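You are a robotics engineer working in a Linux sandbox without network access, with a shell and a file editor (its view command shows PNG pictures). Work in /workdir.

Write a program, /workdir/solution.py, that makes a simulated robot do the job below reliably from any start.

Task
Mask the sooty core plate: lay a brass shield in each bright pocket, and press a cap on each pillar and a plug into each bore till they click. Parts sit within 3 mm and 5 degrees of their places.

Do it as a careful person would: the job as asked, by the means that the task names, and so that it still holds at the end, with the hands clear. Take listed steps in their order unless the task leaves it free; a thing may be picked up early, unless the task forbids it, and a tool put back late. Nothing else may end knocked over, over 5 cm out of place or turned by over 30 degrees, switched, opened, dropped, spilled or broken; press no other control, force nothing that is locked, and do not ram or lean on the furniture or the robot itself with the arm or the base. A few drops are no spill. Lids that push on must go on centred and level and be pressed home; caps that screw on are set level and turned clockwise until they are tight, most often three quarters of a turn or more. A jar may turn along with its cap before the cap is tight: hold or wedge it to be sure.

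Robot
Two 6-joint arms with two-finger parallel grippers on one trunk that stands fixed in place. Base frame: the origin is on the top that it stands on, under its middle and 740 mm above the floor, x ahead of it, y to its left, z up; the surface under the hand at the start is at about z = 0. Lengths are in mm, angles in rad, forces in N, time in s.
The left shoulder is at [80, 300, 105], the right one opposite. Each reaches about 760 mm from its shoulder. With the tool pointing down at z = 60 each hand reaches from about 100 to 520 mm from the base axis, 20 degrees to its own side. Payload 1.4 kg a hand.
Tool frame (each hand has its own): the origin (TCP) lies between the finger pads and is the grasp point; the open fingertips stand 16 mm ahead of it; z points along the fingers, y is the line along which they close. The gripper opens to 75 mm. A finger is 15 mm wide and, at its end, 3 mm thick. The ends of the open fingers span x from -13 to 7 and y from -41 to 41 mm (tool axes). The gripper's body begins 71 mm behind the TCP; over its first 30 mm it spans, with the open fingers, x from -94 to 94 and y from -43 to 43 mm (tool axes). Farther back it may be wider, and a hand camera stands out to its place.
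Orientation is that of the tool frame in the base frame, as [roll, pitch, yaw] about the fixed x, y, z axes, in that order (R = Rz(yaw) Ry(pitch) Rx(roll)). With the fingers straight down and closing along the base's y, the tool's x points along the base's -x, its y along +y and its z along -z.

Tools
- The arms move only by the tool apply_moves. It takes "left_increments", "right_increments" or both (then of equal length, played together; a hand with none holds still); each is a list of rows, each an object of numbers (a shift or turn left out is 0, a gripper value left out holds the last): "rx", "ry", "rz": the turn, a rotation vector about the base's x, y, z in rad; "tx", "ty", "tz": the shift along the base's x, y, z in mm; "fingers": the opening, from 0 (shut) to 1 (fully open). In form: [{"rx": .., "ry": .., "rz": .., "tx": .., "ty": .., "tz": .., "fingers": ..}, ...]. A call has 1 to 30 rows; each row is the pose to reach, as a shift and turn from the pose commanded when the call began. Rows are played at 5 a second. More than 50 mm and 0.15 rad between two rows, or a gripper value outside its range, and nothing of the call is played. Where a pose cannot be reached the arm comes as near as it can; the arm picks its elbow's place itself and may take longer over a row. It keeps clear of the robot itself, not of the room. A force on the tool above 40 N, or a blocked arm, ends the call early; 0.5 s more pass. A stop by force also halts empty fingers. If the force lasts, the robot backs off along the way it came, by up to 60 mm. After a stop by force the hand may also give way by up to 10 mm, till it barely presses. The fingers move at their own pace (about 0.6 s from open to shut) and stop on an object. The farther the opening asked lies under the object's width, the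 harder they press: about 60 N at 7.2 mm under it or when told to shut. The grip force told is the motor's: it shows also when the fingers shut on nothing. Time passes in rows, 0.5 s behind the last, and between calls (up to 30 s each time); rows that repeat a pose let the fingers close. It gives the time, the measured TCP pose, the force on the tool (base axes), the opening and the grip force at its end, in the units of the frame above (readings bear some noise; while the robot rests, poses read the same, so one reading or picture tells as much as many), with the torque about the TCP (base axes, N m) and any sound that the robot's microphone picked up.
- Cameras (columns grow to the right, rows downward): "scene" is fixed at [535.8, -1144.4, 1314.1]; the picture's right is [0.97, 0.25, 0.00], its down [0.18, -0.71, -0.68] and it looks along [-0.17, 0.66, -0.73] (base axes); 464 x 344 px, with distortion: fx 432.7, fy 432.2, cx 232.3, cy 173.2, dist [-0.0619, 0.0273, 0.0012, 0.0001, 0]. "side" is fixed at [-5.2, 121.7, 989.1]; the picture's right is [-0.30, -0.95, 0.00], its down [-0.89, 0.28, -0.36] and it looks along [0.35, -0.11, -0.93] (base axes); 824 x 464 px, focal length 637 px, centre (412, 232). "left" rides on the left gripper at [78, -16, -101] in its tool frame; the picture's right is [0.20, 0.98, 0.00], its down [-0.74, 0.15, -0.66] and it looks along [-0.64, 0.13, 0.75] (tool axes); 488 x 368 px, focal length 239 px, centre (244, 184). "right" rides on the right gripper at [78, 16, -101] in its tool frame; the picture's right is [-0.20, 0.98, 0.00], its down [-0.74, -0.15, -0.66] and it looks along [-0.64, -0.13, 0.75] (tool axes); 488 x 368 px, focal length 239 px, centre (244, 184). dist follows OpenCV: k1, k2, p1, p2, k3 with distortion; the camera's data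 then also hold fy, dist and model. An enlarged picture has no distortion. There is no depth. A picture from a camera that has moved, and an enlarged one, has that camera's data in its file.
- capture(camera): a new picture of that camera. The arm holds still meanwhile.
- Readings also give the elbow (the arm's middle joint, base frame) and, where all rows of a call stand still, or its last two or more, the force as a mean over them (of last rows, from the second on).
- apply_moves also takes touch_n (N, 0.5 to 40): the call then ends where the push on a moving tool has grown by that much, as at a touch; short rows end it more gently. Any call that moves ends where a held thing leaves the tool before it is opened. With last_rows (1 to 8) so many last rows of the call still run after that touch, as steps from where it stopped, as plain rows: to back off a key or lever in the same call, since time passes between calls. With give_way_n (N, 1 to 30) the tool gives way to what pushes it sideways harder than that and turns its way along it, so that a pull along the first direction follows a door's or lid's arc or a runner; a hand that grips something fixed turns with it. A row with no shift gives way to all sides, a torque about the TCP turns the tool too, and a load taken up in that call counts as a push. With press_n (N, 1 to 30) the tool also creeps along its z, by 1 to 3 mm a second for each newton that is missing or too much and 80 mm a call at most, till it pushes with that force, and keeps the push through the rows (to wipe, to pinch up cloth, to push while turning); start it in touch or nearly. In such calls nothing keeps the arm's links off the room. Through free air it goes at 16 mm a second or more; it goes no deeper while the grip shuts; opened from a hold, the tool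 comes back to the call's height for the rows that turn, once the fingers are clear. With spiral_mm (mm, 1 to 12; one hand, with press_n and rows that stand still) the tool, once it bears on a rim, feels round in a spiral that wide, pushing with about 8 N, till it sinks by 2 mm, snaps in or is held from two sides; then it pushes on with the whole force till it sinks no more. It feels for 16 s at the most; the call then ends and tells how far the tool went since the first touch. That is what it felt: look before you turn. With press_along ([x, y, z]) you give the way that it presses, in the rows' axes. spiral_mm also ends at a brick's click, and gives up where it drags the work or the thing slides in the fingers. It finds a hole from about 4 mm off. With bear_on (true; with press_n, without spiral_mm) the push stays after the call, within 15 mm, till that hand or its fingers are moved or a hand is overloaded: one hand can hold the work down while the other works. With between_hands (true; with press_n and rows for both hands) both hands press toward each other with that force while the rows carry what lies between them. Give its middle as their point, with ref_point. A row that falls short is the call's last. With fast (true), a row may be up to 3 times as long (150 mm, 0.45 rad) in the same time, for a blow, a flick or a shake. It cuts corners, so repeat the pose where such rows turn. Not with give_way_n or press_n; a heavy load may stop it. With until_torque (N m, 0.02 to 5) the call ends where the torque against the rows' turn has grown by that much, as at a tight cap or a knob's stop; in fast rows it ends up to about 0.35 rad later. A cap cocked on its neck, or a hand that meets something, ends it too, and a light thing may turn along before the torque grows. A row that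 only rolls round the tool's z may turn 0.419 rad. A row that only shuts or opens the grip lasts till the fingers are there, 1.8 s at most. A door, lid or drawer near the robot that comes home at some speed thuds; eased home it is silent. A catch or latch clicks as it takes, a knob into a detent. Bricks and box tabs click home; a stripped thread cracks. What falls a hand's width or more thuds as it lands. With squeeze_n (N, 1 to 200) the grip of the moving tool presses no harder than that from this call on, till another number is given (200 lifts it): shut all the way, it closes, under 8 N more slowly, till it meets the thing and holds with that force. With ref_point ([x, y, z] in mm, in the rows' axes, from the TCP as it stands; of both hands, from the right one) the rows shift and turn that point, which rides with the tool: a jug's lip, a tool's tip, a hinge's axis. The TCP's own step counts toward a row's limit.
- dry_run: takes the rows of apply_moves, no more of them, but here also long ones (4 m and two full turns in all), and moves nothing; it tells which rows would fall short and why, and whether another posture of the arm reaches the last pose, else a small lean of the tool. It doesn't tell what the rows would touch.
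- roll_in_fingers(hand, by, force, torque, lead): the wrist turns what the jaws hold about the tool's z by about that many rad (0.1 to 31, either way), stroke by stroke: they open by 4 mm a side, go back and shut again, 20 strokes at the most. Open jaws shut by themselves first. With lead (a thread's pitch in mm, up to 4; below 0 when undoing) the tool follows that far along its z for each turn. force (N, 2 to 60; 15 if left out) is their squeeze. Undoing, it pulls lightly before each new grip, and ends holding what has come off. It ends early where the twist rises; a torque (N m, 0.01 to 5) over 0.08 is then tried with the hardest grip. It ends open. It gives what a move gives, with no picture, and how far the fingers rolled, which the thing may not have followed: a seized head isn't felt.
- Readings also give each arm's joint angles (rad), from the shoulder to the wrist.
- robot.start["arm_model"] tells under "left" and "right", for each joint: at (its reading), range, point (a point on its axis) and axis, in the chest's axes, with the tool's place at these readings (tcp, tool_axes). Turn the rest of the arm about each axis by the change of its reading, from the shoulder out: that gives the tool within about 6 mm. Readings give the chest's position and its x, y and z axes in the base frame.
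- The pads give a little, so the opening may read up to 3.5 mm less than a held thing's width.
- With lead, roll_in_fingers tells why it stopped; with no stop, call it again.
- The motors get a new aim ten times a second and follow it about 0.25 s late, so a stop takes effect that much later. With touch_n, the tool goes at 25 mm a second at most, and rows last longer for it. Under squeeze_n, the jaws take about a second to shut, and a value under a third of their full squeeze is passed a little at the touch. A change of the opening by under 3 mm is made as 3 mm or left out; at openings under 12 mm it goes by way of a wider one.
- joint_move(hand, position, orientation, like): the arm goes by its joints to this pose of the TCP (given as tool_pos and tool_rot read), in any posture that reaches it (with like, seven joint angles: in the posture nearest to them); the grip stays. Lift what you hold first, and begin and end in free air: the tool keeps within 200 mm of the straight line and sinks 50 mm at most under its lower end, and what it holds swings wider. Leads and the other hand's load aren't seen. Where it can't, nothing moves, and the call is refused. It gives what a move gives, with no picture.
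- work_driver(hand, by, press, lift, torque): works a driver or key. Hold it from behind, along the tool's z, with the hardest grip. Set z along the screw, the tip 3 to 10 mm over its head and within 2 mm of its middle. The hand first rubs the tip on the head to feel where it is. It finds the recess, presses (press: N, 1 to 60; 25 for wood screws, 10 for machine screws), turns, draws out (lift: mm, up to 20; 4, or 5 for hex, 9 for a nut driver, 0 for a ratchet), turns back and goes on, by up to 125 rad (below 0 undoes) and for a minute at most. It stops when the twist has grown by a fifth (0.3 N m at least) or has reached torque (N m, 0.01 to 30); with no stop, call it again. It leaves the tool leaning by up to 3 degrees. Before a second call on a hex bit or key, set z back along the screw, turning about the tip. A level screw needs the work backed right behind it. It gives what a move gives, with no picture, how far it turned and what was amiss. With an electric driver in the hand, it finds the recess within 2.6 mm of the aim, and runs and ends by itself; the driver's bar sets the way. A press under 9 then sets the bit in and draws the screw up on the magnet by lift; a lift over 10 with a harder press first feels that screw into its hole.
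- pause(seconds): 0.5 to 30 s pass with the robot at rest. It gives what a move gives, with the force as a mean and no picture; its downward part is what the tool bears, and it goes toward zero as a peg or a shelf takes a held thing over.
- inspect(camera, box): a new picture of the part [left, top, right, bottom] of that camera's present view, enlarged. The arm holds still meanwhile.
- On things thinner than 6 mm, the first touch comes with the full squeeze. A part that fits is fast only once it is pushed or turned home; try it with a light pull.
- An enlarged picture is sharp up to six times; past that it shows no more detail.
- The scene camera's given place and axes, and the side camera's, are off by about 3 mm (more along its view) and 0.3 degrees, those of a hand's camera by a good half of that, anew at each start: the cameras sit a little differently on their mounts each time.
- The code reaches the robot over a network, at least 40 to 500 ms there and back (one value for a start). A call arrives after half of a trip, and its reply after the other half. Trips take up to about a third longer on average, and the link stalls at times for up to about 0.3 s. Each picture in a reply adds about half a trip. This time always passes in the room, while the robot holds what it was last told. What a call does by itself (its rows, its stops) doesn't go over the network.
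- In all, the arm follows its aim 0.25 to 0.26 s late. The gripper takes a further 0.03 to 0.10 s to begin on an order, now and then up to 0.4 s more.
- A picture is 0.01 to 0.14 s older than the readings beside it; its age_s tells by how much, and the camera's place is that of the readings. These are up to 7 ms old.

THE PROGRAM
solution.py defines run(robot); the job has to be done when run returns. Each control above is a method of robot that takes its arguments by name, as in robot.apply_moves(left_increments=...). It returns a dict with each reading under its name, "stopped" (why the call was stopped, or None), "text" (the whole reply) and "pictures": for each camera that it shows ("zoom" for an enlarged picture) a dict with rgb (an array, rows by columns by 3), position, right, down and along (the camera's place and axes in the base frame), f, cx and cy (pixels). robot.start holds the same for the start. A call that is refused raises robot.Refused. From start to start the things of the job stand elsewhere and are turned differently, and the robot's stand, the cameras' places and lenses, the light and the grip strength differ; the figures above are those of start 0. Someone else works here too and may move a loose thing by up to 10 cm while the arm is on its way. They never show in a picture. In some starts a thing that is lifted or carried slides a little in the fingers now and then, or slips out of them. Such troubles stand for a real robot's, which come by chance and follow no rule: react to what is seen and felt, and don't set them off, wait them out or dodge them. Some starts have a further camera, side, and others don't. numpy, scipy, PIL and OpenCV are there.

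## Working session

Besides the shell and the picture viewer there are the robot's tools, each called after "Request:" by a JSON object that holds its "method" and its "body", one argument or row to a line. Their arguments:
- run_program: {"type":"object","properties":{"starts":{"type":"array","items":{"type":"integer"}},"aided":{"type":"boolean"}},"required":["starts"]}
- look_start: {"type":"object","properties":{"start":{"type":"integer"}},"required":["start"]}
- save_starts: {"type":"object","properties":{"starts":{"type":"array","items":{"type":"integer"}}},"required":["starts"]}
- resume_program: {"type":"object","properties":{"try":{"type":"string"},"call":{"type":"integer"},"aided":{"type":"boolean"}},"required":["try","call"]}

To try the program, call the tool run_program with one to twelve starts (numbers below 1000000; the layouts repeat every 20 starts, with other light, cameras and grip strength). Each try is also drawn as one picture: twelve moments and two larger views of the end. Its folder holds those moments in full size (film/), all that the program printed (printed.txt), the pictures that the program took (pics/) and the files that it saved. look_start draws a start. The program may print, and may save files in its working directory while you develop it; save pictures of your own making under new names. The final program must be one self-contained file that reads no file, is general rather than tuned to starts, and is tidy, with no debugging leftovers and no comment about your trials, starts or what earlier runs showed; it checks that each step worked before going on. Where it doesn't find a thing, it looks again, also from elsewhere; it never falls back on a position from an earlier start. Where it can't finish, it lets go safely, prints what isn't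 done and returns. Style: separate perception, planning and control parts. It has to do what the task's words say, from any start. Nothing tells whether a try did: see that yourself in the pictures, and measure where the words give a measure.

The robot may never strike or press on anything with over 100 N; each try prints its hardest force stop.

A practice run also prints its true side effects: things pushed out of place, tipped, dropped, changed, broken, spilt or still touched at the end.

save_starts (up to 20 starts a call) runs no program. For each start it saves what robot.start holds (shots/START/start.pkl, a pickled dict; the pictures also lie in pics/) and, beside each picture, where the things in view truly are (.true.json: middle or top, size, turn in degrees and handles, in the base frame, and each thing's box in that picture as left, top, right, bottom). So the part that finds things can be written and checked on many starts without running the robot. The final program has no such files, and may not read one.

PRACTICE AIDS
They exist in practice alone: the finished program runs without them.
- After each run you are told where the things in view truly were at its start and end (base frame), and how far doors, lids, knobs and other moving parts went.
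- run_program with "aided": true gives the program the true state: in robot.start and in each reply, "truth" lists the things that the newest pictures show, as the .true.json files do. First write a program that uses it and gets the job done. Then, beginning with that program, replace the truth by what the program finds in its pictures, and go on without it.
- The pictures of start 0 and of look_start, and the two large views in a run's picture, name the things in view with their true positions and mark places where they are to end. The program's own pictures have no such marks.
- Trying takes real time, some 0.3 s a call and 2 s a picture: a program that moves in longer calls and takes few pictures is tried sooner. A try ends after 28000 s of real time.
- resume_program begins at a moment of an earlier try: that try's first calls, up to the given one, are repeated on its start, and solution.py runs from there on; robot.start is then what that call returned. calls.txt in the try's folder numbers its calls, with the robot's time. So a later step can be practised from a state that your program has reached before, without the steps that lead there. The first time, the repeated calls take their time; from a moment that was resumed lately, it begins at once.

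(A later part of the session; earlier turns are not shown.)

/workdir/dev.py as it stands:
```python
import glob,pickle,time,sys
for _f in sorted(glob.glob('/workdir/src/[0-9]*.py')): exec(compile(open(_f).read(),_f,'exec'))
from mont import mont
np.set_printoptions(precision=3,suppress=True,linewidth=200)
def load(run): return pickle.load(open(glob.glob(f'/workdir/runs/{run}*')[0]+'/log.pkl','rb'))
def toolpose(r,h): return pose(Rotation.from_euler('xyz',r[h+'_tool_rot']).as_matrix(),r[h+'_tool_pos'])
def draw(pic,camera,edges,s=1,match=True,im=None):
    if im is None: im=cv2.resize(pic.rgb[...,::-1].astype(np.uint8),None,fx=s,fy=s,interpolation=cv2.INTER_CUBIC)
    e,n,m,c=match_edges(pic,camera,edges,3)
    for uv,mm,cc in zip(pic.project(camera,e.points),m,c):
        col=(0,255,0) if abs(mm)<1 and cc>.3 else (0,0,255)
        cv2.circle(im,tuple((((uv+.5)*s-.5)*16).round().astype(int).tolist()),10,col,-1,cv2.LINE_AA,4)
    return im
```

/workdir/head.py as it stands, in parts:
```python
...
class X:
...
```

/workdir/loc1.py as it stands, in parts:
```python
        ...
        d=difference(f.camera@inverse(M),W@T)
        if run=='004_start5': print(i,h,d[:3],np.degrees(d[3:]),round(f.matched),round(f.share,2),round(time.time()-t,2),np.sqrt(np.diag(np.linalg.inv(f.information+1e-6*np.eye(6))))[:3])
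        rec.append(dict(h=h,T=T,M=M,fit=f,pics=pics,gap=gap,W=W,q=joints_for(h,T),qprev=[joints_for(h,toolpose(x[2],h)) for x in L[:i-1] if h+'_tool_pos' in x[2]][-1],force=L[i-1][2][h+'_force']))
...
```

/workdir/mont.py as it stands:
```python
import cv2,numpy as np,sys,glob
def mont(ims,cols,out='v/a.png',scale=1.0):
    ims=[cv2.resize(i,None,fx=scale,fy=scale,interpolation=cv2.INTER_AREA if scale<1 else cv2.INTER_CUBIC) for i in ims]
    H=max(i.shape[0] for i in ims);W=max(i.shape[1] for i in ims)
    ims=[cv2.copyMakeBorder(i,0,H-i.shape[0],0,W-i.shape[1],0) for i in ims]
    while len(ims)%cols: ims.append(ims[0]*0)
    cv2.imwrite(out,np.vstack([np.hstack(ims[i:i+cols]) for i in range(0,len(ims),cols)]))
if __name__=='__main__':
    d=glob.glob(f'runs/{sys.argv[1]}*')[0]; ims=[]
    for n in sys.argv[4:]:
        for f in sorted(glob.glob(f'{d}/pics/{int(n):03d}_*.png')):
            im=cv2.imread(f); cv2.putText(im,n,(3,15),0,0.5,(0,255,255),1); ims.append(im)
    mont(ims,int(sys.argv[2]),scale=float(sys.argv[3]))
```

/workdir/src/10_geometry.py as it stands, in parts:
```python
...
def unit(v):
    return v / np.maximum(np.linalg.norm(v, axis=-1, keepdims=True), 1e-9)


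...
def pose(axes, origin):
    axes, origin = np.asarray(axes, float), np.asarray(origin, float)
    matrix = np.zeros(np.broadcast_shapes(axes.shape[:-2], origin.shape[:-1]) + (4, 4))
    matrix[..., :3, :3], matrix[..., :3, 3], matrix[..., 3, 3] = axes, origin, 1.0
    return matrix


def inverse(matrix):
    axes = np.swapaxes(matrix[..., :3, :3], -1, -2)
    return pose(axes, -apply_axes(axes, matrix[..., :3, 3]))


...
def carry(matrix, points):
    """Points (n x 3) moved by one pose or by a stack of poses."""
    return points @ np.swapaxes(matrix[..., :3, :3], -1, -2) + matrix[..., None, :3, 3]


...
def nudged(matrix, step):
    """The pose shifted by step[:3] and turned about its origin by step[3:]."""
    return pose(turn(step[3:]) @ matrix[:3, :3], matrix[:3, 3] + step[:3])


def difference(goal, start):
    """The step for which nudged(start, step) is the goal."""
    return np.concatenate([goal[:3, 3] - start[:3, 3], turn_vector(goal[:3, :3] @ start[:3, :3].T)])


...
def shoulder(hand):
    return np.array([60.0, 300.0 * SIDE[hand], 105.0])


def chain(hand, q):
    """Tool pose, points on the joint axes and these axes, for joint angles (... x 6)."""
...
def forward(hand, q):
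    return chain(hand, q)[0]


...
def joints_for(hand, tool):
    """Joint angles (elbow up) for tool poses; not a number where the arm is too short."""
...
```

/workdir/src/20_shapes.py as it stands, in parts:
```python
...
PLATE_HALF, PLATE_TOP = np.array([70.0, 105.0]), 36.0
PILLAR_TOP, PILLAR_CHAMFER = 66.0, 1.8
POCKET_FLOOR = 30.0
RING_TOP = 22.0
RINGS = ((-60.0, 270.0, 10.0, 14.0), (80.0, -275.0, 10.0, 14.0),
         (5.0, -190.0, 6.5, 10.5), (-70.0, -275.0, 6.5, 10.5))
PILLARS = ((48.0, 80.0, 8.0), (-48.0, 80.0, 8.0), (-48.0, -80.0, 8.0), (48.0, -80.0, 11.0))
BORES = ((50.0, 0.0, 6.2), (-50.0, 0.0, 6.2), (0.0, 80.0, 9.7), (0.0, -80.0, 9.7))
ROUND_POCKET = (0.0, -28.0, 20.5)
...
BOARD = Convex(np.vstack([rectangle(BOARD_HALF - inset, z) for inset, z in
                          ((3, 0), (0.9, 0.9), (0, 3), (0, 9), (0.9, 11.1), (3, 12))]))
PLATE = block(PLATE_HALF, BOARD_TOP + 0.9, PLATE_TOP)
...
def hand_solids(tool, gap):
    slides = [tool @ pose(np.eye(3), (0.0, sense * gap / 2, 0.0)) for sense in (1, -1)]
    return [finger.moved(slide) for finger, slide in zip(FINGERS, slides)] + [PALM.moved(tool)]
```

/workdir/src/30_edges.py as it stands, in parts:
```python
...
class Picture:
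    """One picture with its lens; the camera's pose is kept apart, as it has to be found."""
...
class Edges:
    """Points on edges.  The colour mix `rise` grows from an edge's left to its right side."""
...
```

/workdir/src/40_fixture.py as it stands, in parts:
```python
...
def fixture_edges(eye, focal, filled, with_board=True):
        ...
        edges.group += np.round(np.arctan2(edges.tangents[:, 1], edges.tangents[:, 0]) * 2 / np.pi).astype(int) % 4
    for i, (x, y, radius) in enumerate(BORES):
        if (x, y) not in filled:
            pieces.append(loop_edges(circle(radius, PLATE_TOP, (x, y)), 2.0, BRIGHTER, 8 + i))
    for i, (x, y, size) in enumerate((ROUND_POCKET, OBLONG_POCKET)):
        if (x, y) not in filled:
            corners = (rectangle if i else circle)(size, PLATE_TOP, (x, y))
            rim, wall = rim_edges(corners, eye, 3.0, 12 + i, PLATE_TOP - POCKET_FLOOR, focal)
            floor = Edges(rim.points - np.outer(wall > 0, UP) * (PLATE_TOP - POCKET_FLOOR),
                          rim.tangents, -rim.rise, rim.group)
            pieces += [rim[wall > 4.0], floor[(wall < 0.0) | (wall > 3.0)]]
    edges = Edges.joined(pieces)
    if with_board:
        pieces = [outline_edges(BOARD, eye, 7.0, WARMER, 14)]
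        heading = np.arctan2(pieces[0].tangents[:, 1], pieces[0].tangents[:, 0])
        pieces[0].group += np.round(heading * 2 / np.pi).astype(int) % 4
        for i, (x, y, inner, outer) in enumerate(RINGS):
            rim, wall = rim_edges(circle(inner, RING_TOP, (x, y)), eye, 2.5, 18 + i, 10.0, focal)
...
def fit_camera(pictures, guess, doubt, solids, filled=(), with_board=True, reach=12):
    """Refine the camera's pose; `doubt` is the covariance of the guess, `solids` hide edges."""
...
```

```bash
cd /workdir; python3 - <<'E'
s=open('src/20_shapes.py').read()
s=s.replace('''RINGS = ((-60.0, 270.0, 10.0, 14.0), (80.0, -275.0, 10.0, 14.0),
         (5.0, -190.0, 6.5, 10.5), (-70.0, -275.0, 6.5, 10.5))''','''RINGS = ((-60.0, 270.0, 10.4, 14.4), (80.0, -275.0, 10.4, 14.4),
         (5.0, -190.0, 6.9, 10.9), (-70.0, -275.0, 6.9, 10.9))''')
s=s.replace("((3, 0), (0.9, 0.9), (0, 3), (0, 9), (0.9, 11.1), (3, 12))","((2.5, 1.0), (0.7, 1.8), (0, 3.5), (0, 10.0), (0.7, 11.7), (2.5, 12.5))")
s=s.replace("PILLAR_TOP, PILLAR_CHAMFER = 66.0, 1.8","PILLAR_TOP, PILLAR_CHAMFER = 66.3, 1.9")
s=s.replace("BORES = ((50.0, 0.0, 6.2), (-50.0, 0.0, 6.2), (0.0, 80.0, 9.7), (0.0, -80.0, 9.7))","BORES = ((50.0, 0.0, 6.0), (-50.0, 0.0, 6.0), (0.0, 80.0, 9.5), (0.0, -80.0, 9.5))")
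open('src/20_shapes.py','w').write(s)
s=open('src/40_fixture.py').read()
s=s.replace('''            floor = Edges(rim.points - np.outer(wall > 0, UP) * (PLATE_TOP - POCKET_FLOOR),
                          rim.tangents, -rim.rise, rim.group)''','''            sunk = (PLATE_TOP - POCKET_FLOOR) * UP + 0.55 * np.cross(rim.tangents, UP)
            floor = Edges(rim.points - (wall > 0)[:, None] * sunk, rim.tangents, -rim.rise, rim.group)''')
open('src/40_fixture.py','w').write(s)
s=open('loc1.py').read()
s=s.replace("if run=='004_start5': print(i,h,d[:3],np.degrees(d[3:]),round(f.matched),round(f.share,2),round(time.time()-t,2),np.sqrt(np.diag(np.linalg.inv(f.information+1e-6*np.eye(6))))[:3])",
"""f1=fit_camera(pics[:1],f.camera,np.diag([10,10,10,.05,.05,.05])**2,sol,reach=4); f2=fit_camera(pics[1:],f.camera,np.diag([10,10,10,.05,.05,.05])**2,sol,reach=8)
        if f.share<.6: print(run,i,h,round(f.share,2),round(f1.share,2),round(f2.share,2),difference(f2.camera@inverse(M),f1.camera@inverse(M))[:3],difference(pics[1].told_pose,pics[0].told_pose)[:3],difference(f1.camera@inverse(M),f.camera@inverse(M))[:3])""")
open('loc1.py','w').write(s)
E
python3 loc1.py; python3 ba.py 4 | sed 's/np.float64//' | grep '^(1[4-7]'
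```

```text
004_start0 26 left 0.43 0.78 0.66 [-0.801  0.734 -0.86 ] [-0.1  0.   0.1] [ 0.009 -0.009 -0.011]
004_start0 74 right 0.52 0.82 0.84 [-0.316 -0.344 -0.854] [-0.1  0.   0. ] [ 0.067  0.244 -0.022]
004_start0 [0.84 0.71 0.85 0.81 0.72 0.73 0.83 0.43 0.69 0.82 0.88 0.82 0.83 0.81 0.83 0.87 0.82 0.85 0.7  0.78 0.8  0.88 0.52 0.84 0.85 0.85 0.79 0.78 0.77 0.79 0.91 0.72]
004_start5 21 left 0.43 0.8 0.75 [0.57  0.537 0.053] [-0.3 -0.1  0.5] [-1.501 -1.123 -1.47 ]
004_start5 36 left 0.57 0.81 0.71 [ 0.259 -0.163  0.741] [0.6 0.2 0.6] [-0.351  0.053 -0.171]
004_start5 [0.89 0.86 0.81 0.78 0.8  0.77 0.43 0.81 0.8  0.83 0.69 0.57 0.83 0.8  0.83 0.86 0.72 0.83 0.86 0.72 0.72 0.71 0.76 0.74 0.68 0.79 0.73 0.79 0.91 0.81 0.82 0.83]
004_start18 22 left 0.41 0.68 0.76 [-0.534  0.81  -1.208] [-0.4  0.3 -0.8] [ 0.097 -0.016 -0.093]
004_start18 [0.69 0.66 0.79 0.78 0.75 0.75 0.41 0.77 0.71 0.77 0.72 0.71 0.74 0.76 0.71 0.72 0.67 0.78 0.73 0.69 0.69 0.71 0.7  0.72 0.79 0.76 0.63 0.62 0.71 0.69 0.67 0.73]
(14, (11.7)) [-0.    0.    0.27 -0.56] 507 clear 0.89 mad 0.09
(14, (12.5)) [-0.   -0.    0.12  0.15] 328 clear 0.9 mad 0.1
(15, (10.0)) [-0.    0.    0.99 -0.55] 408 clear 0.95 mad 0.1
(15, (11.7)) [-0.   -0.    0.26 -0.27] 4421 clear 0.95 mad 0.07
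(16, (11.7)) [-0.   -0.    0.27 -0.54] 396 clear 0.81 mad 0.08
(16, (12.5)) [ 0.   -0.    0.12 -0.46] 86 clear 0.9 mad 0.1
(17, (1.8)) [-0.   -0.    1.01  0.62] 213 clear 0.95 mad 0.14
(17, (3.5)) [ 0.   -0.    1.11 -0.05] 326 clear 1.0 mad 0.1
(17, (10.0)) [ 0.    0.   -0.06 -0.06] 881 clear 0.99 mad 0.06
(17, (11.7)) [ 0.   -0.   -0.23 -0.06] 2353 clear 0.98 mad 0.06
```

```bash
cd /workdir; cat > err.py <<'E'
from dev import *
D=pickle.load(open('loc1.pkl','rb'))
def grav(h,q):
    T,P,A=chain(h,q)
    W=P[4]; z=T[:3,2]
    coms=[(1,(P[1]+P[2])/2,1.2),(2,(P[2]+P[3])/2,1.0),(3,(P[3]+P[4])/2,.45),(4,W+20*z,.4),(5,W+75*z+4*T[:3,0],.7)]
    return np.array([sum(A[j]@np.cross(c-P[j],-UP*m*9.81) for k,c,m in coms if k>=j) for j in range(6)])/1000
if __name__=='__main__':
  for run in ['004_start5','004_start18']:
    for r in D[run]:
        if run=='004_start18' and r['h']=='left': continue
        Tt=inverse(r['W'])@r['fit']['camera']@inverse(r['M'])
        dq=joints_for(r['h'],Tt)-r['q']
        print(r['h'][0],(dq*1000).round(0),'g',grav(r['h'],r['q'])[1:].round(2),'dir',np.sign(r['q']-r['qprev']).astype(int),r['q'].round(1))
E
python3 err.py
```

```text
l [ 12. -21.  36. -30. -13.  35.] g [ 6.15  5.08  0.05 -0.2   0.  ] dir [ 1  1 -1  1  1 -1] [ 1.   0.1  1.5  1.4  1.9 -1.6]
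l [ 10. -22.  44. -39. -13.  30.] g [ 8.07  5.   -0.06 -0.15 -0.  ] dir [ 1  1 -1  1 -1  1] [ 1.1  0.4  1.4  1.4  1.8 -1.5]
l [ 11. -25.  50. -43. -13.  26.] g [ 8.64  5.02 -0.02 -0.08  0.  ] dir [-1  1 -1  1 -1  1] [ 1.   0.5  1.2  1.4  1.7 -1.4]
l [ 11. -28.  50. -44.  -9.  24.] g [ 8.77  5.06  0.03  0.07 -0.  ] dir [-1  1 -1 -1 -1  1] [ 0.8  0.5  1.2  1.4  1.4 -1.4]
l [  8. -23.  36. -35. -10.  21.] g [7.6  5.3  0.23 0.11 0.  ] dir [-1 -1  1 -1 -1  1] [ 0.7  0.3  1.5  1.2  1.3 -1. ]
l [  7. -22.  33. -35. -11.  24.] g [ 7.11  5.35  0.28  0.08 -0.  ] dir [ 1 -1  1  1  1  1] [ 0.7  0.2  1.6  1.2  1.4 -0.6]
l [  1. -14.  18. -20. -19.  18.] g [6.86 5.11 0.18 0.02 0.  ] dir [-1 -1 -1  1  1  1] [ 0.7  0.2  1.4  1.4  1.5 -0.4]
l [  6. -18.  27. -31. -15.  21.] g [ 6.1   5.39  0.31 -0.03  0.  ] dir [ 1 -1  1 -1  1  1] [0.8 0.1 1.7 1.1 1.6 0.2]
l [ 12. -17.  29. -34. -11.  26.] g [ 6.43  5.22  0.31 -0.04 -0.  ] dir [ 1  1 -1  1  1  1] [1.  0.1 1.4 1.4 1.7 0.4]
l [  7. -21.  32. -35. -15.  21.] g [ 6.76  5.37  0.32 -0.05 -0.  ] dir [-1  1  1 -1  1  1] [0.8 0.2 1.5 1.2 1.7 0.4]
l [  3. -15.  26. -32. -15.  20.] g [ 6.63  5.31  0.24 -0.05  0.  ] dir [ 1 -1  1 -1  1  1] [0.8 0.2 1.7 1.1 1.7 0.5]
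l [ -1. -21.  34. -39. -18.  17.] g [ 7.26  5.17  0.09 -0.07 -0.  ] dir [-1  1 -1  1  1  1] [0.8 0.3 1.5 1.3 1.7 1.3]
l [ -4. -29.  41. -47. -16.  12.] g [ 7.45  5.05 -0.02  0.31 -0.  ] dir [-1  1 -1  1 -1  1] [0.3 0.3 1.5 1.3 1.1 1.5]
l [ -2. -27.  40. -43. -14.  17.] g [7.14 5.08 0.01 0.06 0.  ] dir [ 1 -1  1  1  1  1] [0.6 0.3 1.5 1.4 1.5 1.8]
l [ -2. -30.  46. -47. -13.  14.] g [ 7.68  5.1   0.09  0.11 -0.  ] dir [-1  1 -1  1 -1  1] [0.6 0.3 1.3 1.4 1.4 1.9]
l [ -2. -27.  39. -42. -13.  14.] g [6.71 5.16 0.11 0.17 0.  ] dir [-1 -1  1 -1 -1  1] [0.5 0.2 1.5 1.4 1.3 1.9]
r [ 18.   6.  -5.  -4.  22. -46.] g [ 7.77  5.05  0.02 -0.01  0.  ] dir [ 1  1 -1  1 -1 -1] [ 0.9  0.3  1.3  1.4  1.5 -1.6]
r [ 15.  15. -10.   3.  22. -51.] g [ 8.45  5.09  0.02 -0.19  0.  ] dir [ 1  1  1 -1  1  1] [ 1.1  0.4  1.4  1.3  1.9 -1.6]
r [ 15.  22. -16.   0.  23. -50.] g [ 9.53  4.96 -0.1  -0.26 -0.  ] dir [ 1  1 -1  1  1  1] [ 1.3  0.6  1.1  1.5  2.  -1.4]
r [ 20.  12. -11.   0.  24. -51.] g [ 9.09  5.03 -0.03 -0.02 -0.  ] dir [-1 -1  1 -1 -1  1] [ 0.9  0.5  1.2  1.4  1.6 -1.2]
r [ 24.   6.  -6.  -5.  28. -48.] g [7.98 5.14 0.2  0.15 0.  ] dir [-1 -1 -1  1 -1  1] [ 0.8  0.4  1.2  1.4  1.3 -1.2]
r [ 14.   6.  -7.  -4.  28. -50.] g [8.26 5.31 0.25 0.2  0.  ] dir [ 1  1  1 -1 -1  1] [ 0.8  0.4  1.4  1.2  1.2 -1.2]
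r [ 13.  15. -13.   4.  30. -56.] g [ 9.4   5.25  0.24 -0.01 -0.  ] dir [ 1  1 -1  1  1  1] [1.  0.5 1.1 1.3 1.6 0.3]
r [ 20.  12.  -9.   4.  31. -57.] g [ 5.89  5.57  0.5  -0.08  0.  ] dir [-1 -1  1 -1  1  1] [1.  0.  1.8 0.9 1.7 0.4]
r [ 13.  18. -18.   9.  34. -56.] g [ 9.73  5.26  0.28 -0.07  0.  ] dir [ 1  1 -1  1 -1  1] [1.  0.6 1.  1.3 1.7 0.6]
r [ 17.  13. -12.   4.  33. -54.] g [ 8.99  5.15  0.08 -0.02  0.  ] dir [-1 -1  1 -1 -1  1] [0.9 0.5 1.3 1.3 1.6 0.6]
r [ 15.  13.  -9.   6.  31. -58.] g [ 6.78  5.57  0.52 -0.13 -0.  ] dir [ 1 -1  1 -1  1  1] [1.  0.1 1.8 0.9 1.8 0.7]
r [ 19.  11. -10.   7.  31. -54.] g [ 7.81  5.25  0.18 -0.1  -0.  ] dir [-1  1 -1  1 -1  1] [1.  0.3 1.4 1.2 1.8 1. ]
r [ 16.   4.  -5.  -0.  28. -57.] g [ 9.46  5.1   0.05  0.32 -0.  ] dir [-1  1 -1  1 -1  1] [0.6 0.6 1.2 1.4 1.  1.6]
r [ 10.   7.  -9.   4.  27. -55.] g [10.15  5.04  0.02  0.09 -0.  ] dir [ 1  1 -1  1  1  1] [0.8 0.7 1.  1.5 1.5 1.7]
r [ 18.   6.  -3.   2.  29. -57.] g [9.16 5.2  0.18 0.24 0.  ] dir [-1 -1  1 -1 -1  1] [0.7 0.5 1.2 1.4 1.2 1.9]
r [ 18.   5.  -4.   2.  27. -53.] g [ 8.15  5.16  0.12  0.13 -0.  ] dir [ 1 -1  1  1  1  1] [0.7 0.4 1.3 1.4 1.4 1.9]
r [ 9. -7.  4.  6.  2. 11.] g [ 4.12  5.2   0.23 -0.25  0.  ] dir [ 1 -1  1  1  1 -1] [ 0.8 -0.1  1.7  1.4  2.  -1.9]
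r [  6. -16.  10.  -3.   1.  -1.] g [ 5.48  5.07 -0.    0.17 -0.  ] dir [-1  1 -1 -1 -1  1] [ 0.2  0.1  1.7  1.4  1.2 -1.5]
r [  9. -12.   9.  -5.   2.   7.] g [6.1  5.14 0.14 0.1  0.  ] dir [ 1  1 -1  1  1  1] [ 0.5  0.1  1.5  1.4  1.4 -1.2]
r [13. -5. -0. -1.  7.  7.] g [ 2.62  5.6   0.52 -0.1  -0.  ] dir [ 1 -1  1 -1  1  1] [ 0.8 -0.4  2.2  1.   1.8  0.5]
r [20. -2. -1. -1. 10. 16.] g [ 2.25  5.39  0.46 -0.1  -0.  ] dir [ 1 -1 -1  1 -1  1] [ 0.9 -0.4  2.   1.3  1.8  0.6]
r [13. -4.  3. -5.  9.  4.] g [ 6.01  5.41  0.35 -0.09  0.  ] dir [-1  1 -1 -1 -1  1] [0.8 0.1 1.8 1.  1.8 0.6]
r [11. -6.  6. -9.  8.  4.] g [ 7.45  5.25  0.19 -0.05 -0.  ] dir [-1  1 -1  1 -1  1] [0.7 0.3 1.5 1.3 1.7 0.8]
r [11. -5.  2. -6.  4.  2.] g [ 5.81  5.31  0.24 -0.1   0.  ] dir [-1 -1  1 -1  1  1] [0.7 0.1 1.7 1.2 1.8 0.9]
r [  7.  -8.   6. -14.   6.   3.] g [ 8.06  5.   -0.07  0.05 -0.  ] dir [-1  1 -1  1 -1  1] [0.4 0.4 1.4 1.4 1.5 0.9]
r [  2.  -9.   7. -20.   3.  -1.] g [ 7.68  4.63 -0.39  0.3   0.  ] dir [-1 -1  1  1 -1  1] [0.1 0.4 1.6 1.4 1.1 1.1]
r [ 6. -3.  3. -6.  6.  4.] g [ 7.21  5.14  0.06 -0.14  0.  ] dir [ 1 -1 -1 -1  1  1] [0.8 0.3 1.6 1.3 1.8 1.3]
r [11.  3. -3.  1.  8.  6.] g [ 5.1   5.27  0.2  -0.27 -0.  ] dir [ 1 -1  1 -1  1  1] [ 1.1 -0.   1.8  1.2  2.1  1.3]
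r [  3. -12.   6. -16.   6.  -0.] g [ 6.79  4.9  -0.12  0.33 -0.  ] dir [-1  1 -1  1 -1  1] [0.  0.2 1.7 1.3 1.  1.4]
r [ 7. -3.  3. -7.  7.  5.] g [ 7.05  5.13  0.06 -0.12 -0.  ] dir [ 1  1 -1  1  1  1] [0.9 0.2 1.5 1.3 1.8 1.4]
r [ 12.  -4.   4. -10.   8.   6.] g [ 7.07  4.98 -0.09 -0.17 -0.  ] dir [-1  1  1  1  1  1] [0.9 0.3 1.5 1.4 1.9 1.8]
r [ 8. -6.  4. -7. 11.  2.] g [ 7.34  5.01 -0.07 -0.01  0.  ] dir [-1  1  1 -1 -1  1] [0.6 0.3 1.5 1.4 1.6 1.9]
```

```bash
cd /workdir; cat > err2.py <<'E'
from err import *
from scipy.optimize import minimize
def skew(v): return np.array([[0,-v[2],v[1]],[v[2],0,-v[0]],[-v[1],v[0],0]])
def feats(r):
    h,q=r['h'],r['q']; T,P,A=chain(h,q); C=T@r['M']; c=C[:3,3]
    J=np.concatenate([np.cross(A,c-P),A],1).T; g=grav(h,q); I=np.eye(3); Z=np.zeros((3,3))
    F={'basexyz':np.vstack([I,Z]),'basetilt':np.vstack([-skew(c-shoulder(h)),I])[:,:2],'off':J,'g23':(J*g)[:,1:3],'g45':(J*g)[:,3:5],'gain':J*(q-[.7,.3,1.4,1.3,1.57,0]),
       'mountp':np.vstack([I,Z])[:,:3]@C[:3,:3],'mountr':np.vstack([Z,I])@C[:3,:3],
       'link':np.vstack([unit(P[2:5]-P[1:4]).T,Z]),'back1':(J*np.sign(q-r['qprev']))[:,:1],'back23':(J*np.sign(q-r['qprev']))[:,1:3],'back456':(J*np.sign(q-r['qprev']))[:,3:],
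       'gs45':(J*np.tanh(g/.05))[:,3:5],'h1':np.hstack([J*np.sin(q),J*np.cos(q)]),'h2':np.hstack([J*np.sin(2*q),J*np.cos(2*q)]),
       'axis':np.hstack([np.vstack([-skew(c-P[i]),I])@np.linalg.svd(A[i][None])[2][1:].T*0 for i in range(1)])}
    del F['axis']
    return F,J,C
sets=[]
for run in D:
    for h in ['left','right']:
        S=[]
        for r in D[run]:
            if r['h']!=h or r['fit']['share']<.6: continue
            F,J,C=feats(r); y=difference(inverse(r['W'])@r['fit']['camera'],C)
            S.append((F,J,y,np.linalg.inv(r['fit']['information'])*.25,r))
        sets.append(S)
names=list(sets[0][0][0]); init=dict(basexyz=1,basetilt=.003,off=.03,g23=.003,g45=.005,gain=.005,mountp=1.5,mountr=.003,link=1,back1=.002,back23=.002,back456=.002,gs45=.002,h1=.005,h2=.003)
from scipy.linalg import block_diag
def build(S,x):
    s=np.exp(x); X=np.vstack([np.hstack([F[n]*s[i] for i,n in enumerate(names)]) for F,*_ in S])
    N=block_diag(*[(J*s[len(names):]**2)@J.T+Cv for F,J,y,Cv,r in S]); return X@X.T+N,np.concatenate([a[2] for a in S])
def nll(x):
    t=0
    for S in sets:
        K,y=build(S,x); Lc=np.linalg.cholesky(K); t+=np.log(np.diag(Lc)).sum()+.5*np.sum(np.linalg.solve(Lc,y)**2)
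    return t
x=np.log([init[n] for n in names]+[.001]*6); o=minimize(nll,x,method='L-BFGS-B',bounds=[(v-5,v+3) for v in x]); x=o.x
print(o.fun,dict(zip(names,np.exp(x).round(4).tolist())),np.exp(x[len(names):])*1000)
for S in sets:
    K,y=build(S,x); Ki=np.linalg.inv(K); R=[]
    for i,a in enumerate(S):
        sl=slice(6*i,6*i+6); e=np.linalg.solve(Ki[sl,sl],(Ki@y)[sl]); r=a[4]; R.append([*(e[:3]+np.cross(e[3:],r['T'][:3,3]-(r['T']@r['M'])[:3,3])),*np.degrees(e[3:])])
    print('LOO rms',np.sqrt(np.mean(np.square(R),0)))
    s=np.exp(x); X=np.vstack([np.hstack([F[n]*s[i] for i,n in enumerate(names)]) for F,*_ in S]); th=X.T@Ki@y; k=0; out={}
    for i,n in enumerate(names):
        m=S[0][0][n].shape[1]
        if n in('off','g23','g45','back1','back456','gs45','mountp','gain'): out[n]=(th[k:k+m]*s[i]*(1 if n=='mountp' else 1000)).round(1).tolist()
        k+=m
    print(out)
E
python3 err2.py
```

```text
-1635.2111094757279 {'basexyz': 3.5547, 'basetilt': 0.0117, 'off': 0.024, 'g23': 0.0005, 'g45': 0.006, 'gain': 0.0, 'mountp': 1.0955, 'mountr': 0.0021, 'link': 0.0067, 'back1': 0.0023, 'back23': 0.0005, 'back456': 0.0009, 'gs45': 0.0016, 'h1': 0.0, 'h2': 0.0002} [0.783 0.485 0.007 0.809 0.776 0.597]
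LOO rms [0.22  0.176 0.26  0.06  0.064 0.079]
{'off': [-9.3, 3.9, -0.3, -10.1, -40.1, -17.9], 'g23': [0.2, 0.2], 'g45': [3.0, 5.2], 'gain': [0.0, 0.0, 0.0, -0.0, -0.0, -0.0], 'mountp': [-0.6, -1.2, 0.1], 'back1': [-2.6], 'back456': [-0.5, -1.0, -1.0], 'gs45': [0.8, 1.1]}
LOO rms [0.304 0.3   0.367 0.088 0.1   0.051]
{'off': [-3.8, 7.2, -3.4, 33.8, -38.1, 88.8], 'g23': [0.4, 0.2], 'g45': [5.3, 7.7], 'gain': [0.0, 0.0, -0.0, 0.0, -0.0, -0.0], 'mountp': [1.1, 2.1, 0.5], 'back1': [-2.4], 'back456': [-0.6, -0.8, -0.7], 'gs45': [0.8, 1.2]}
LOO rms [0.355 0.334 0.135 0.068 0.052 0.09 ]
{'off': [-6.0, -0.9, -3.2, -20.1, -24.4, 12.6], 'g23': [0.6, 0.0], 'g45': [6.0, 4.4], 'gain': [-0.0, 0.0, -0.0, -0.0, -0.0, -0.0], 'mountp': [-1.0, -0.2, 1.7], 'back1': [-1.5], 'back456': [-0.6, -0.5, -1.4], 'gs45': [-0.0, 0.9]}
LOO rms [0.523 0.495 0.194 0.076 0.089 0.086]
{'off': [4.8, 9.5, -4.5, 3.3, 8.0, -62.2], 'g23': [0.7, -0.0], 'g45': [3.6, 4.1], 'gain': [-0.0, 0.0, -0.0, 0.0, -0.0, -0.0], 'mountp': [-0.2, 0.8, 0.9], 'back1': [-2.4], 'back456': [-0.8, -1.2, -0.9], 'gs45': [2.0, 0.8]}
LOO rms [0.3   0.366 0.284 0.088 0.083 0.035]
{'off': [0.7, 10.2, 1.0, 16.5, 2.7, -45.3], 'g23': [0.6, -0.3], 'g45': [6.9, 3.4], 'gain': [0.0, 0.0, -0.0, -0.0, -0.0, 0.0], 'mountp': [0.3, -1.3, -1.8], 'back1': [-2.5], 'back456': [-0.3, -1.2, -0.1], 'gs45': [3.4, 1.1]}
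LOO rms [0.332 0.351 0.188 0.085 0.073 0.041]
{'off': [0.5, 5.0, -5.9, -2.6, -3.0, -2.0], 'g23': [0.2, -0.1], 'g45': [5.0, 1.9], 'gain': [0.0, 0.0, -0.0, 0.0, -0.0, -0.0], 'mountp': [1.1, -0.3, 0.8], 'back1': [-2.2], 'back456': [-1.1, -1.2, -0.4], 'gs45': [1.2, 1.1]}
```

```bash
cd /workdir; cat > src/50_calibration.py <<'E'
# ----------------------------------------------------------------------------
# Perception: where a hand truly is, learnt from what its camera sees
# ----------------------------------------------------------------------------


def gravity_torques(hand, q):
    """The torque (N m) that the arm's own weight puts on each joint, roughly."""
    tool, points, axes = chain(hand, q)
    weights = np.array([0.0, 1.2, 1.0, 0.45, 0.4, 0.7]) * 9.81e-3
    middles = np.vstack([(points[:4] + points[1:5]) / 2, points[4] + 20 * tool[:3, 2],
                         points[4] + 75 * tool[:3, 2] + 4 * tool[:3, 0]])
    levers = np.cumsum((weights[:, None] * middles)[::-1], 0)[::-1]
    levers -= np.cumsum(weights[::-1])[::-1, None] * points
    return np.sum(axes * np.cross(levers, -UP), 1)


@dataclass
class Sighting:
    q: np.ndarray
    play: np.ndarray
    camera: np.ndarray
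    weight: np.ndarray


class Calibration:
    """Maps one arm's joint readings to its true pose in the work frame.

    The unknowns are the base's pose, the joints' zero errors, their sag, their play under
    motion and under weight, and the camera's seat on the hand.
    """

    BASE, ZERO, SAG, PLAY, DROP, SEAT = (slice(6 * i, 6 * i + 6) for i in range(6))
    EXPECTED = np.concatenate([
        np.zeros(12), np.array([0, 0.45, 0.05, 5, 4.5, 0]) * 1e-3,
        np.array([-2.3, -0.3, -0.3, -0.6, -1, -0.8]) * 1e-3,
        np.array([0, 0, 0, 1.4, 1, 0]) * 1e-3, np.zeros(6)])
    SPREAD = np.concatenate([
        (30, 30, 5, 0.013, 0.013, 0.08), (0.01, 0.012, 0.012, 0.03, 0.035, 0.055),
        np.array([1e-3, 0.3, 0.3, 2, 2, 1e-3]) * 1e-3, np.full(6, 5e-4),
        np.array([1e-3, 1e-3, 1e-3, 1.2, 0.5, 1e-3]) * 1e-3, (1.2, 1.2, 1.2, 0.0025, 0.0025, 0.0025)])
    JITTER = np.array([1.2, 0.6, 0.4, 1.0, 1.0, 0.8]) * 1e-3

    def __init__(self, hand, seat, base):
        self.hand, self.told_seat, self.told_base = hand, seat, base
        self.values, self.covariance = self.EXPECTED.copy(), np.diag(self.SPREAD**2)
        self.sightings = []

    @property
    def base(self):
        """The pose of the robot's base frame in the work frame."""
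        return nudged(self.told_base, self.values[self.BASE])

    @property
    def seat(self):
        return nudged(self.told_seat, self.values[self.SEAT])

    def slack_terms(self, q, play):
        load = gravity_torques(self.hand, q)
        return np.hstack([np.diag(term) for term in (np.ones(6), load, play, np.tanh(load / 0.05))])

    def true_joints(self, q, play):
        return q + self.slack_terms(q, play) @ self.values[6:30]

    def tool(self, q, play):
        return self.base @ forward(self.hand, self.true_joints(q, play))

    def readings_for(self, tool, play):
        """The joint readings at which the tool truly stands at the given pose."""
        true = joints_for(self.hand, inverse(self.base) @ tool)
        q = true - self.values[self.ZERO]
        for _ in range(2):
            q = q + true - self.true_joints(q, play)
        return q

    def rough_readings(self, tools):
        """As readings_for, less exactly, for a stack of poses."""
        typical = self.values[self.ZERO] + self.values[self.SAG] * (0, 7.5, 5.2, 0.2, 0, 0)
        return joints_for(self.hand, inverse(self.base) @ tools) - typical

    def linearised(self, q, play):
        """The camera's pose, its rates by the unknowns and the covariance of its jitter."""
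        base = self.base
        tool, points, axes = chain(self.hand, self.true_joints(q, play))
        camera = base @ tool @ self.seat
        eye, points, axes = camera[:3, 3], carry(base, points), axes @ base[:3, :3].T
        joints = np.concatenate([np.cross(axes, eye - points), axes], 1).T
        by_base = np.eye(6)
        by_base[:3, 3:] = np.cross(np.eye(3), eye - base[:3, 3]).T
        by_seat = np.kron(np.eye(2), (base @ tool)[:3, :3])
        rates = np.hstack([by_base, joints @ self.slack_terms(q, play), by_seat])
        return camera, rates, (joints * self.JITTER**2) @ joints.T

    def expected_camera(self, q, play):
        camera, rates, jitter = self.linearised(q, play)
        return camera, rates @ self.covariance @ rates.T + jitter

    def learn(self, q, play, fit):
        noise = np.linalg.inv(fit.information + np.diag([1e-4] * 3 + [1.0] * 3))
        noise += self.linearised(q, play)[2] + np.diag([0.1] * 3 + [4e-4] * 3) ** 2
        self.sightings.append(Sighting(q, play, fit.camera, np.linalg.inv(noise)))
        for _ in range(3 if len(self.sightings) < 6 else 1):
            information = np.diag(self.SPREAD**-2.0)
            pull = information @ (self.EXPECTED - self.values)
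            for sighting in self.sightings[:12] + self.sightings[12:][-48:]:
                camera, rates, _ = self.linearised(sighting.q, sighting.play)
                miss = difference(sighting.camera, camera)
                misfit = miss @ sighting.weight @ miss if len(self.sightings) > 6 else 0.0
                weighted = rates.T @ sighting.weight / max(1.0, misfit / 15.0)
                information += weighted @ rates
                pull += weighted @ miss
            self.covariance = np.linalg.inv(information)
            self.values = self.values + self.covariance @ pull
E
cat > cal_test.py <<'E'
from dev import *
for run in ['004_start0','004_start5','004_start18']:
    L=load(run); c=[t for t in L[0][2]['truth'] if 'plate' in t['name']][0]['centre']; W=inverse(pose(np.eye(3),[c[0],c[1],0]))
    cal={h:Calibration(h,inverse(toolpose(L[0][2],h))@Picture(L[0][2]['pictures'][h]).told_pose,W) for h in SIDE}
    E={h:[] for h in SIDE}
    for i,(n,k,r) in enumerate(L):
        if n!='capture': continue
        h=k['camera']; pics=[Picture(r['pictures'][h]),Picture(L[i+1][2]['pictures']['zoom'])]
        q=joints_for(h,toolpose(L[i-1][2],h)); qp=[joints_for(h,toolpose(x[2],h)) for x in L[:i-1] if h+'_tool_pos' in x[2]][-1]; play=np.sign(q-qp)
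        gap=L[i-1][2][h+'_finger_gap']; C=cal[h]; g,doubt=C.expected_camera(q,play); t=time.time()
        f=fit_camera(pics,g,doubt*4,lambda cam:hand_solids(cam@inverse(C.seat),gap),reach=30 if len(C.sightings)<2 else 8)
        d=difference(f.camera@inverse(C.seat),C.tool(q,play)); E[h].append(np.linalg.norm(d[:3]))
        if f.share>.6: C.learn(q,play,f)
    for h in SIDE: print(run,h,np.round(E[h],1),cal[h].values[:6],np.sqrt(np.diag(cal[h].covariance))[30:33])
print(time.time()-t)
E
python3 cal_test.py
```

```text
004_start0 left [5.2 2.5 1.1 1.3 0.9 0.8 0.8 1.1 0.2 0.3 0.3 0.4 0.8 0.3 0.5 0.3] [ 2.859  0.968 -3.795  0.004 -0.013  0.011] [0.132 0.314 0.506]
004_start0 right [11.4  7.6  0.7  0.6  0.5  1.9  1.8  1.4  0.6  1.2  0.4  0.5  0.5  0.5  0.6  0.9] [  9.126 -10.134  -1.741  -0.01   -0.012  -0.002] [0.141 0.309 0.442]
004_start5 left [8.6 0.9 1.1 1.2 1.3 0.8 1.1 0.3 1.4 1.7 0.5 0.6 1.3 0.7 1.1 0.7] [-2.689  1.98  -3.83   0.003 -0.011  0.006] [0.158 0.315 0.655]
004_start5 right [6.4 2.8 1.4 0.9 0.8 1.  1.  0.5 0.6 1.  0.5 0.5 0.6 0.4 0.4 0.4] [ 0.55   1.671 -2.354 -0.002 -0.02   0.004] [0.123 0.306 0.45 ]
004_start18 left [4.6 1.4 2.  0.7 1.8 0.8 1.2 0.7 0.3 0.4 1.  0.7 0.5 0.6 0.5 1.4] [ 5.525 -2.88  -4.695  0.003 -0.018 -0.001] [0.15  0.32  0.511]
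004_start18 right [4.3 2.5 1.2 0.7 0.9 0.2 0.4 0.7 0.7 0.3 0.6 0.3 0.2 0.2 0.4 0.3] [-1.601 -1.793 -1.288 -0.003 -0.012  0.001] [0.148 0.319 0.47 ]
0.027582406997680664
```

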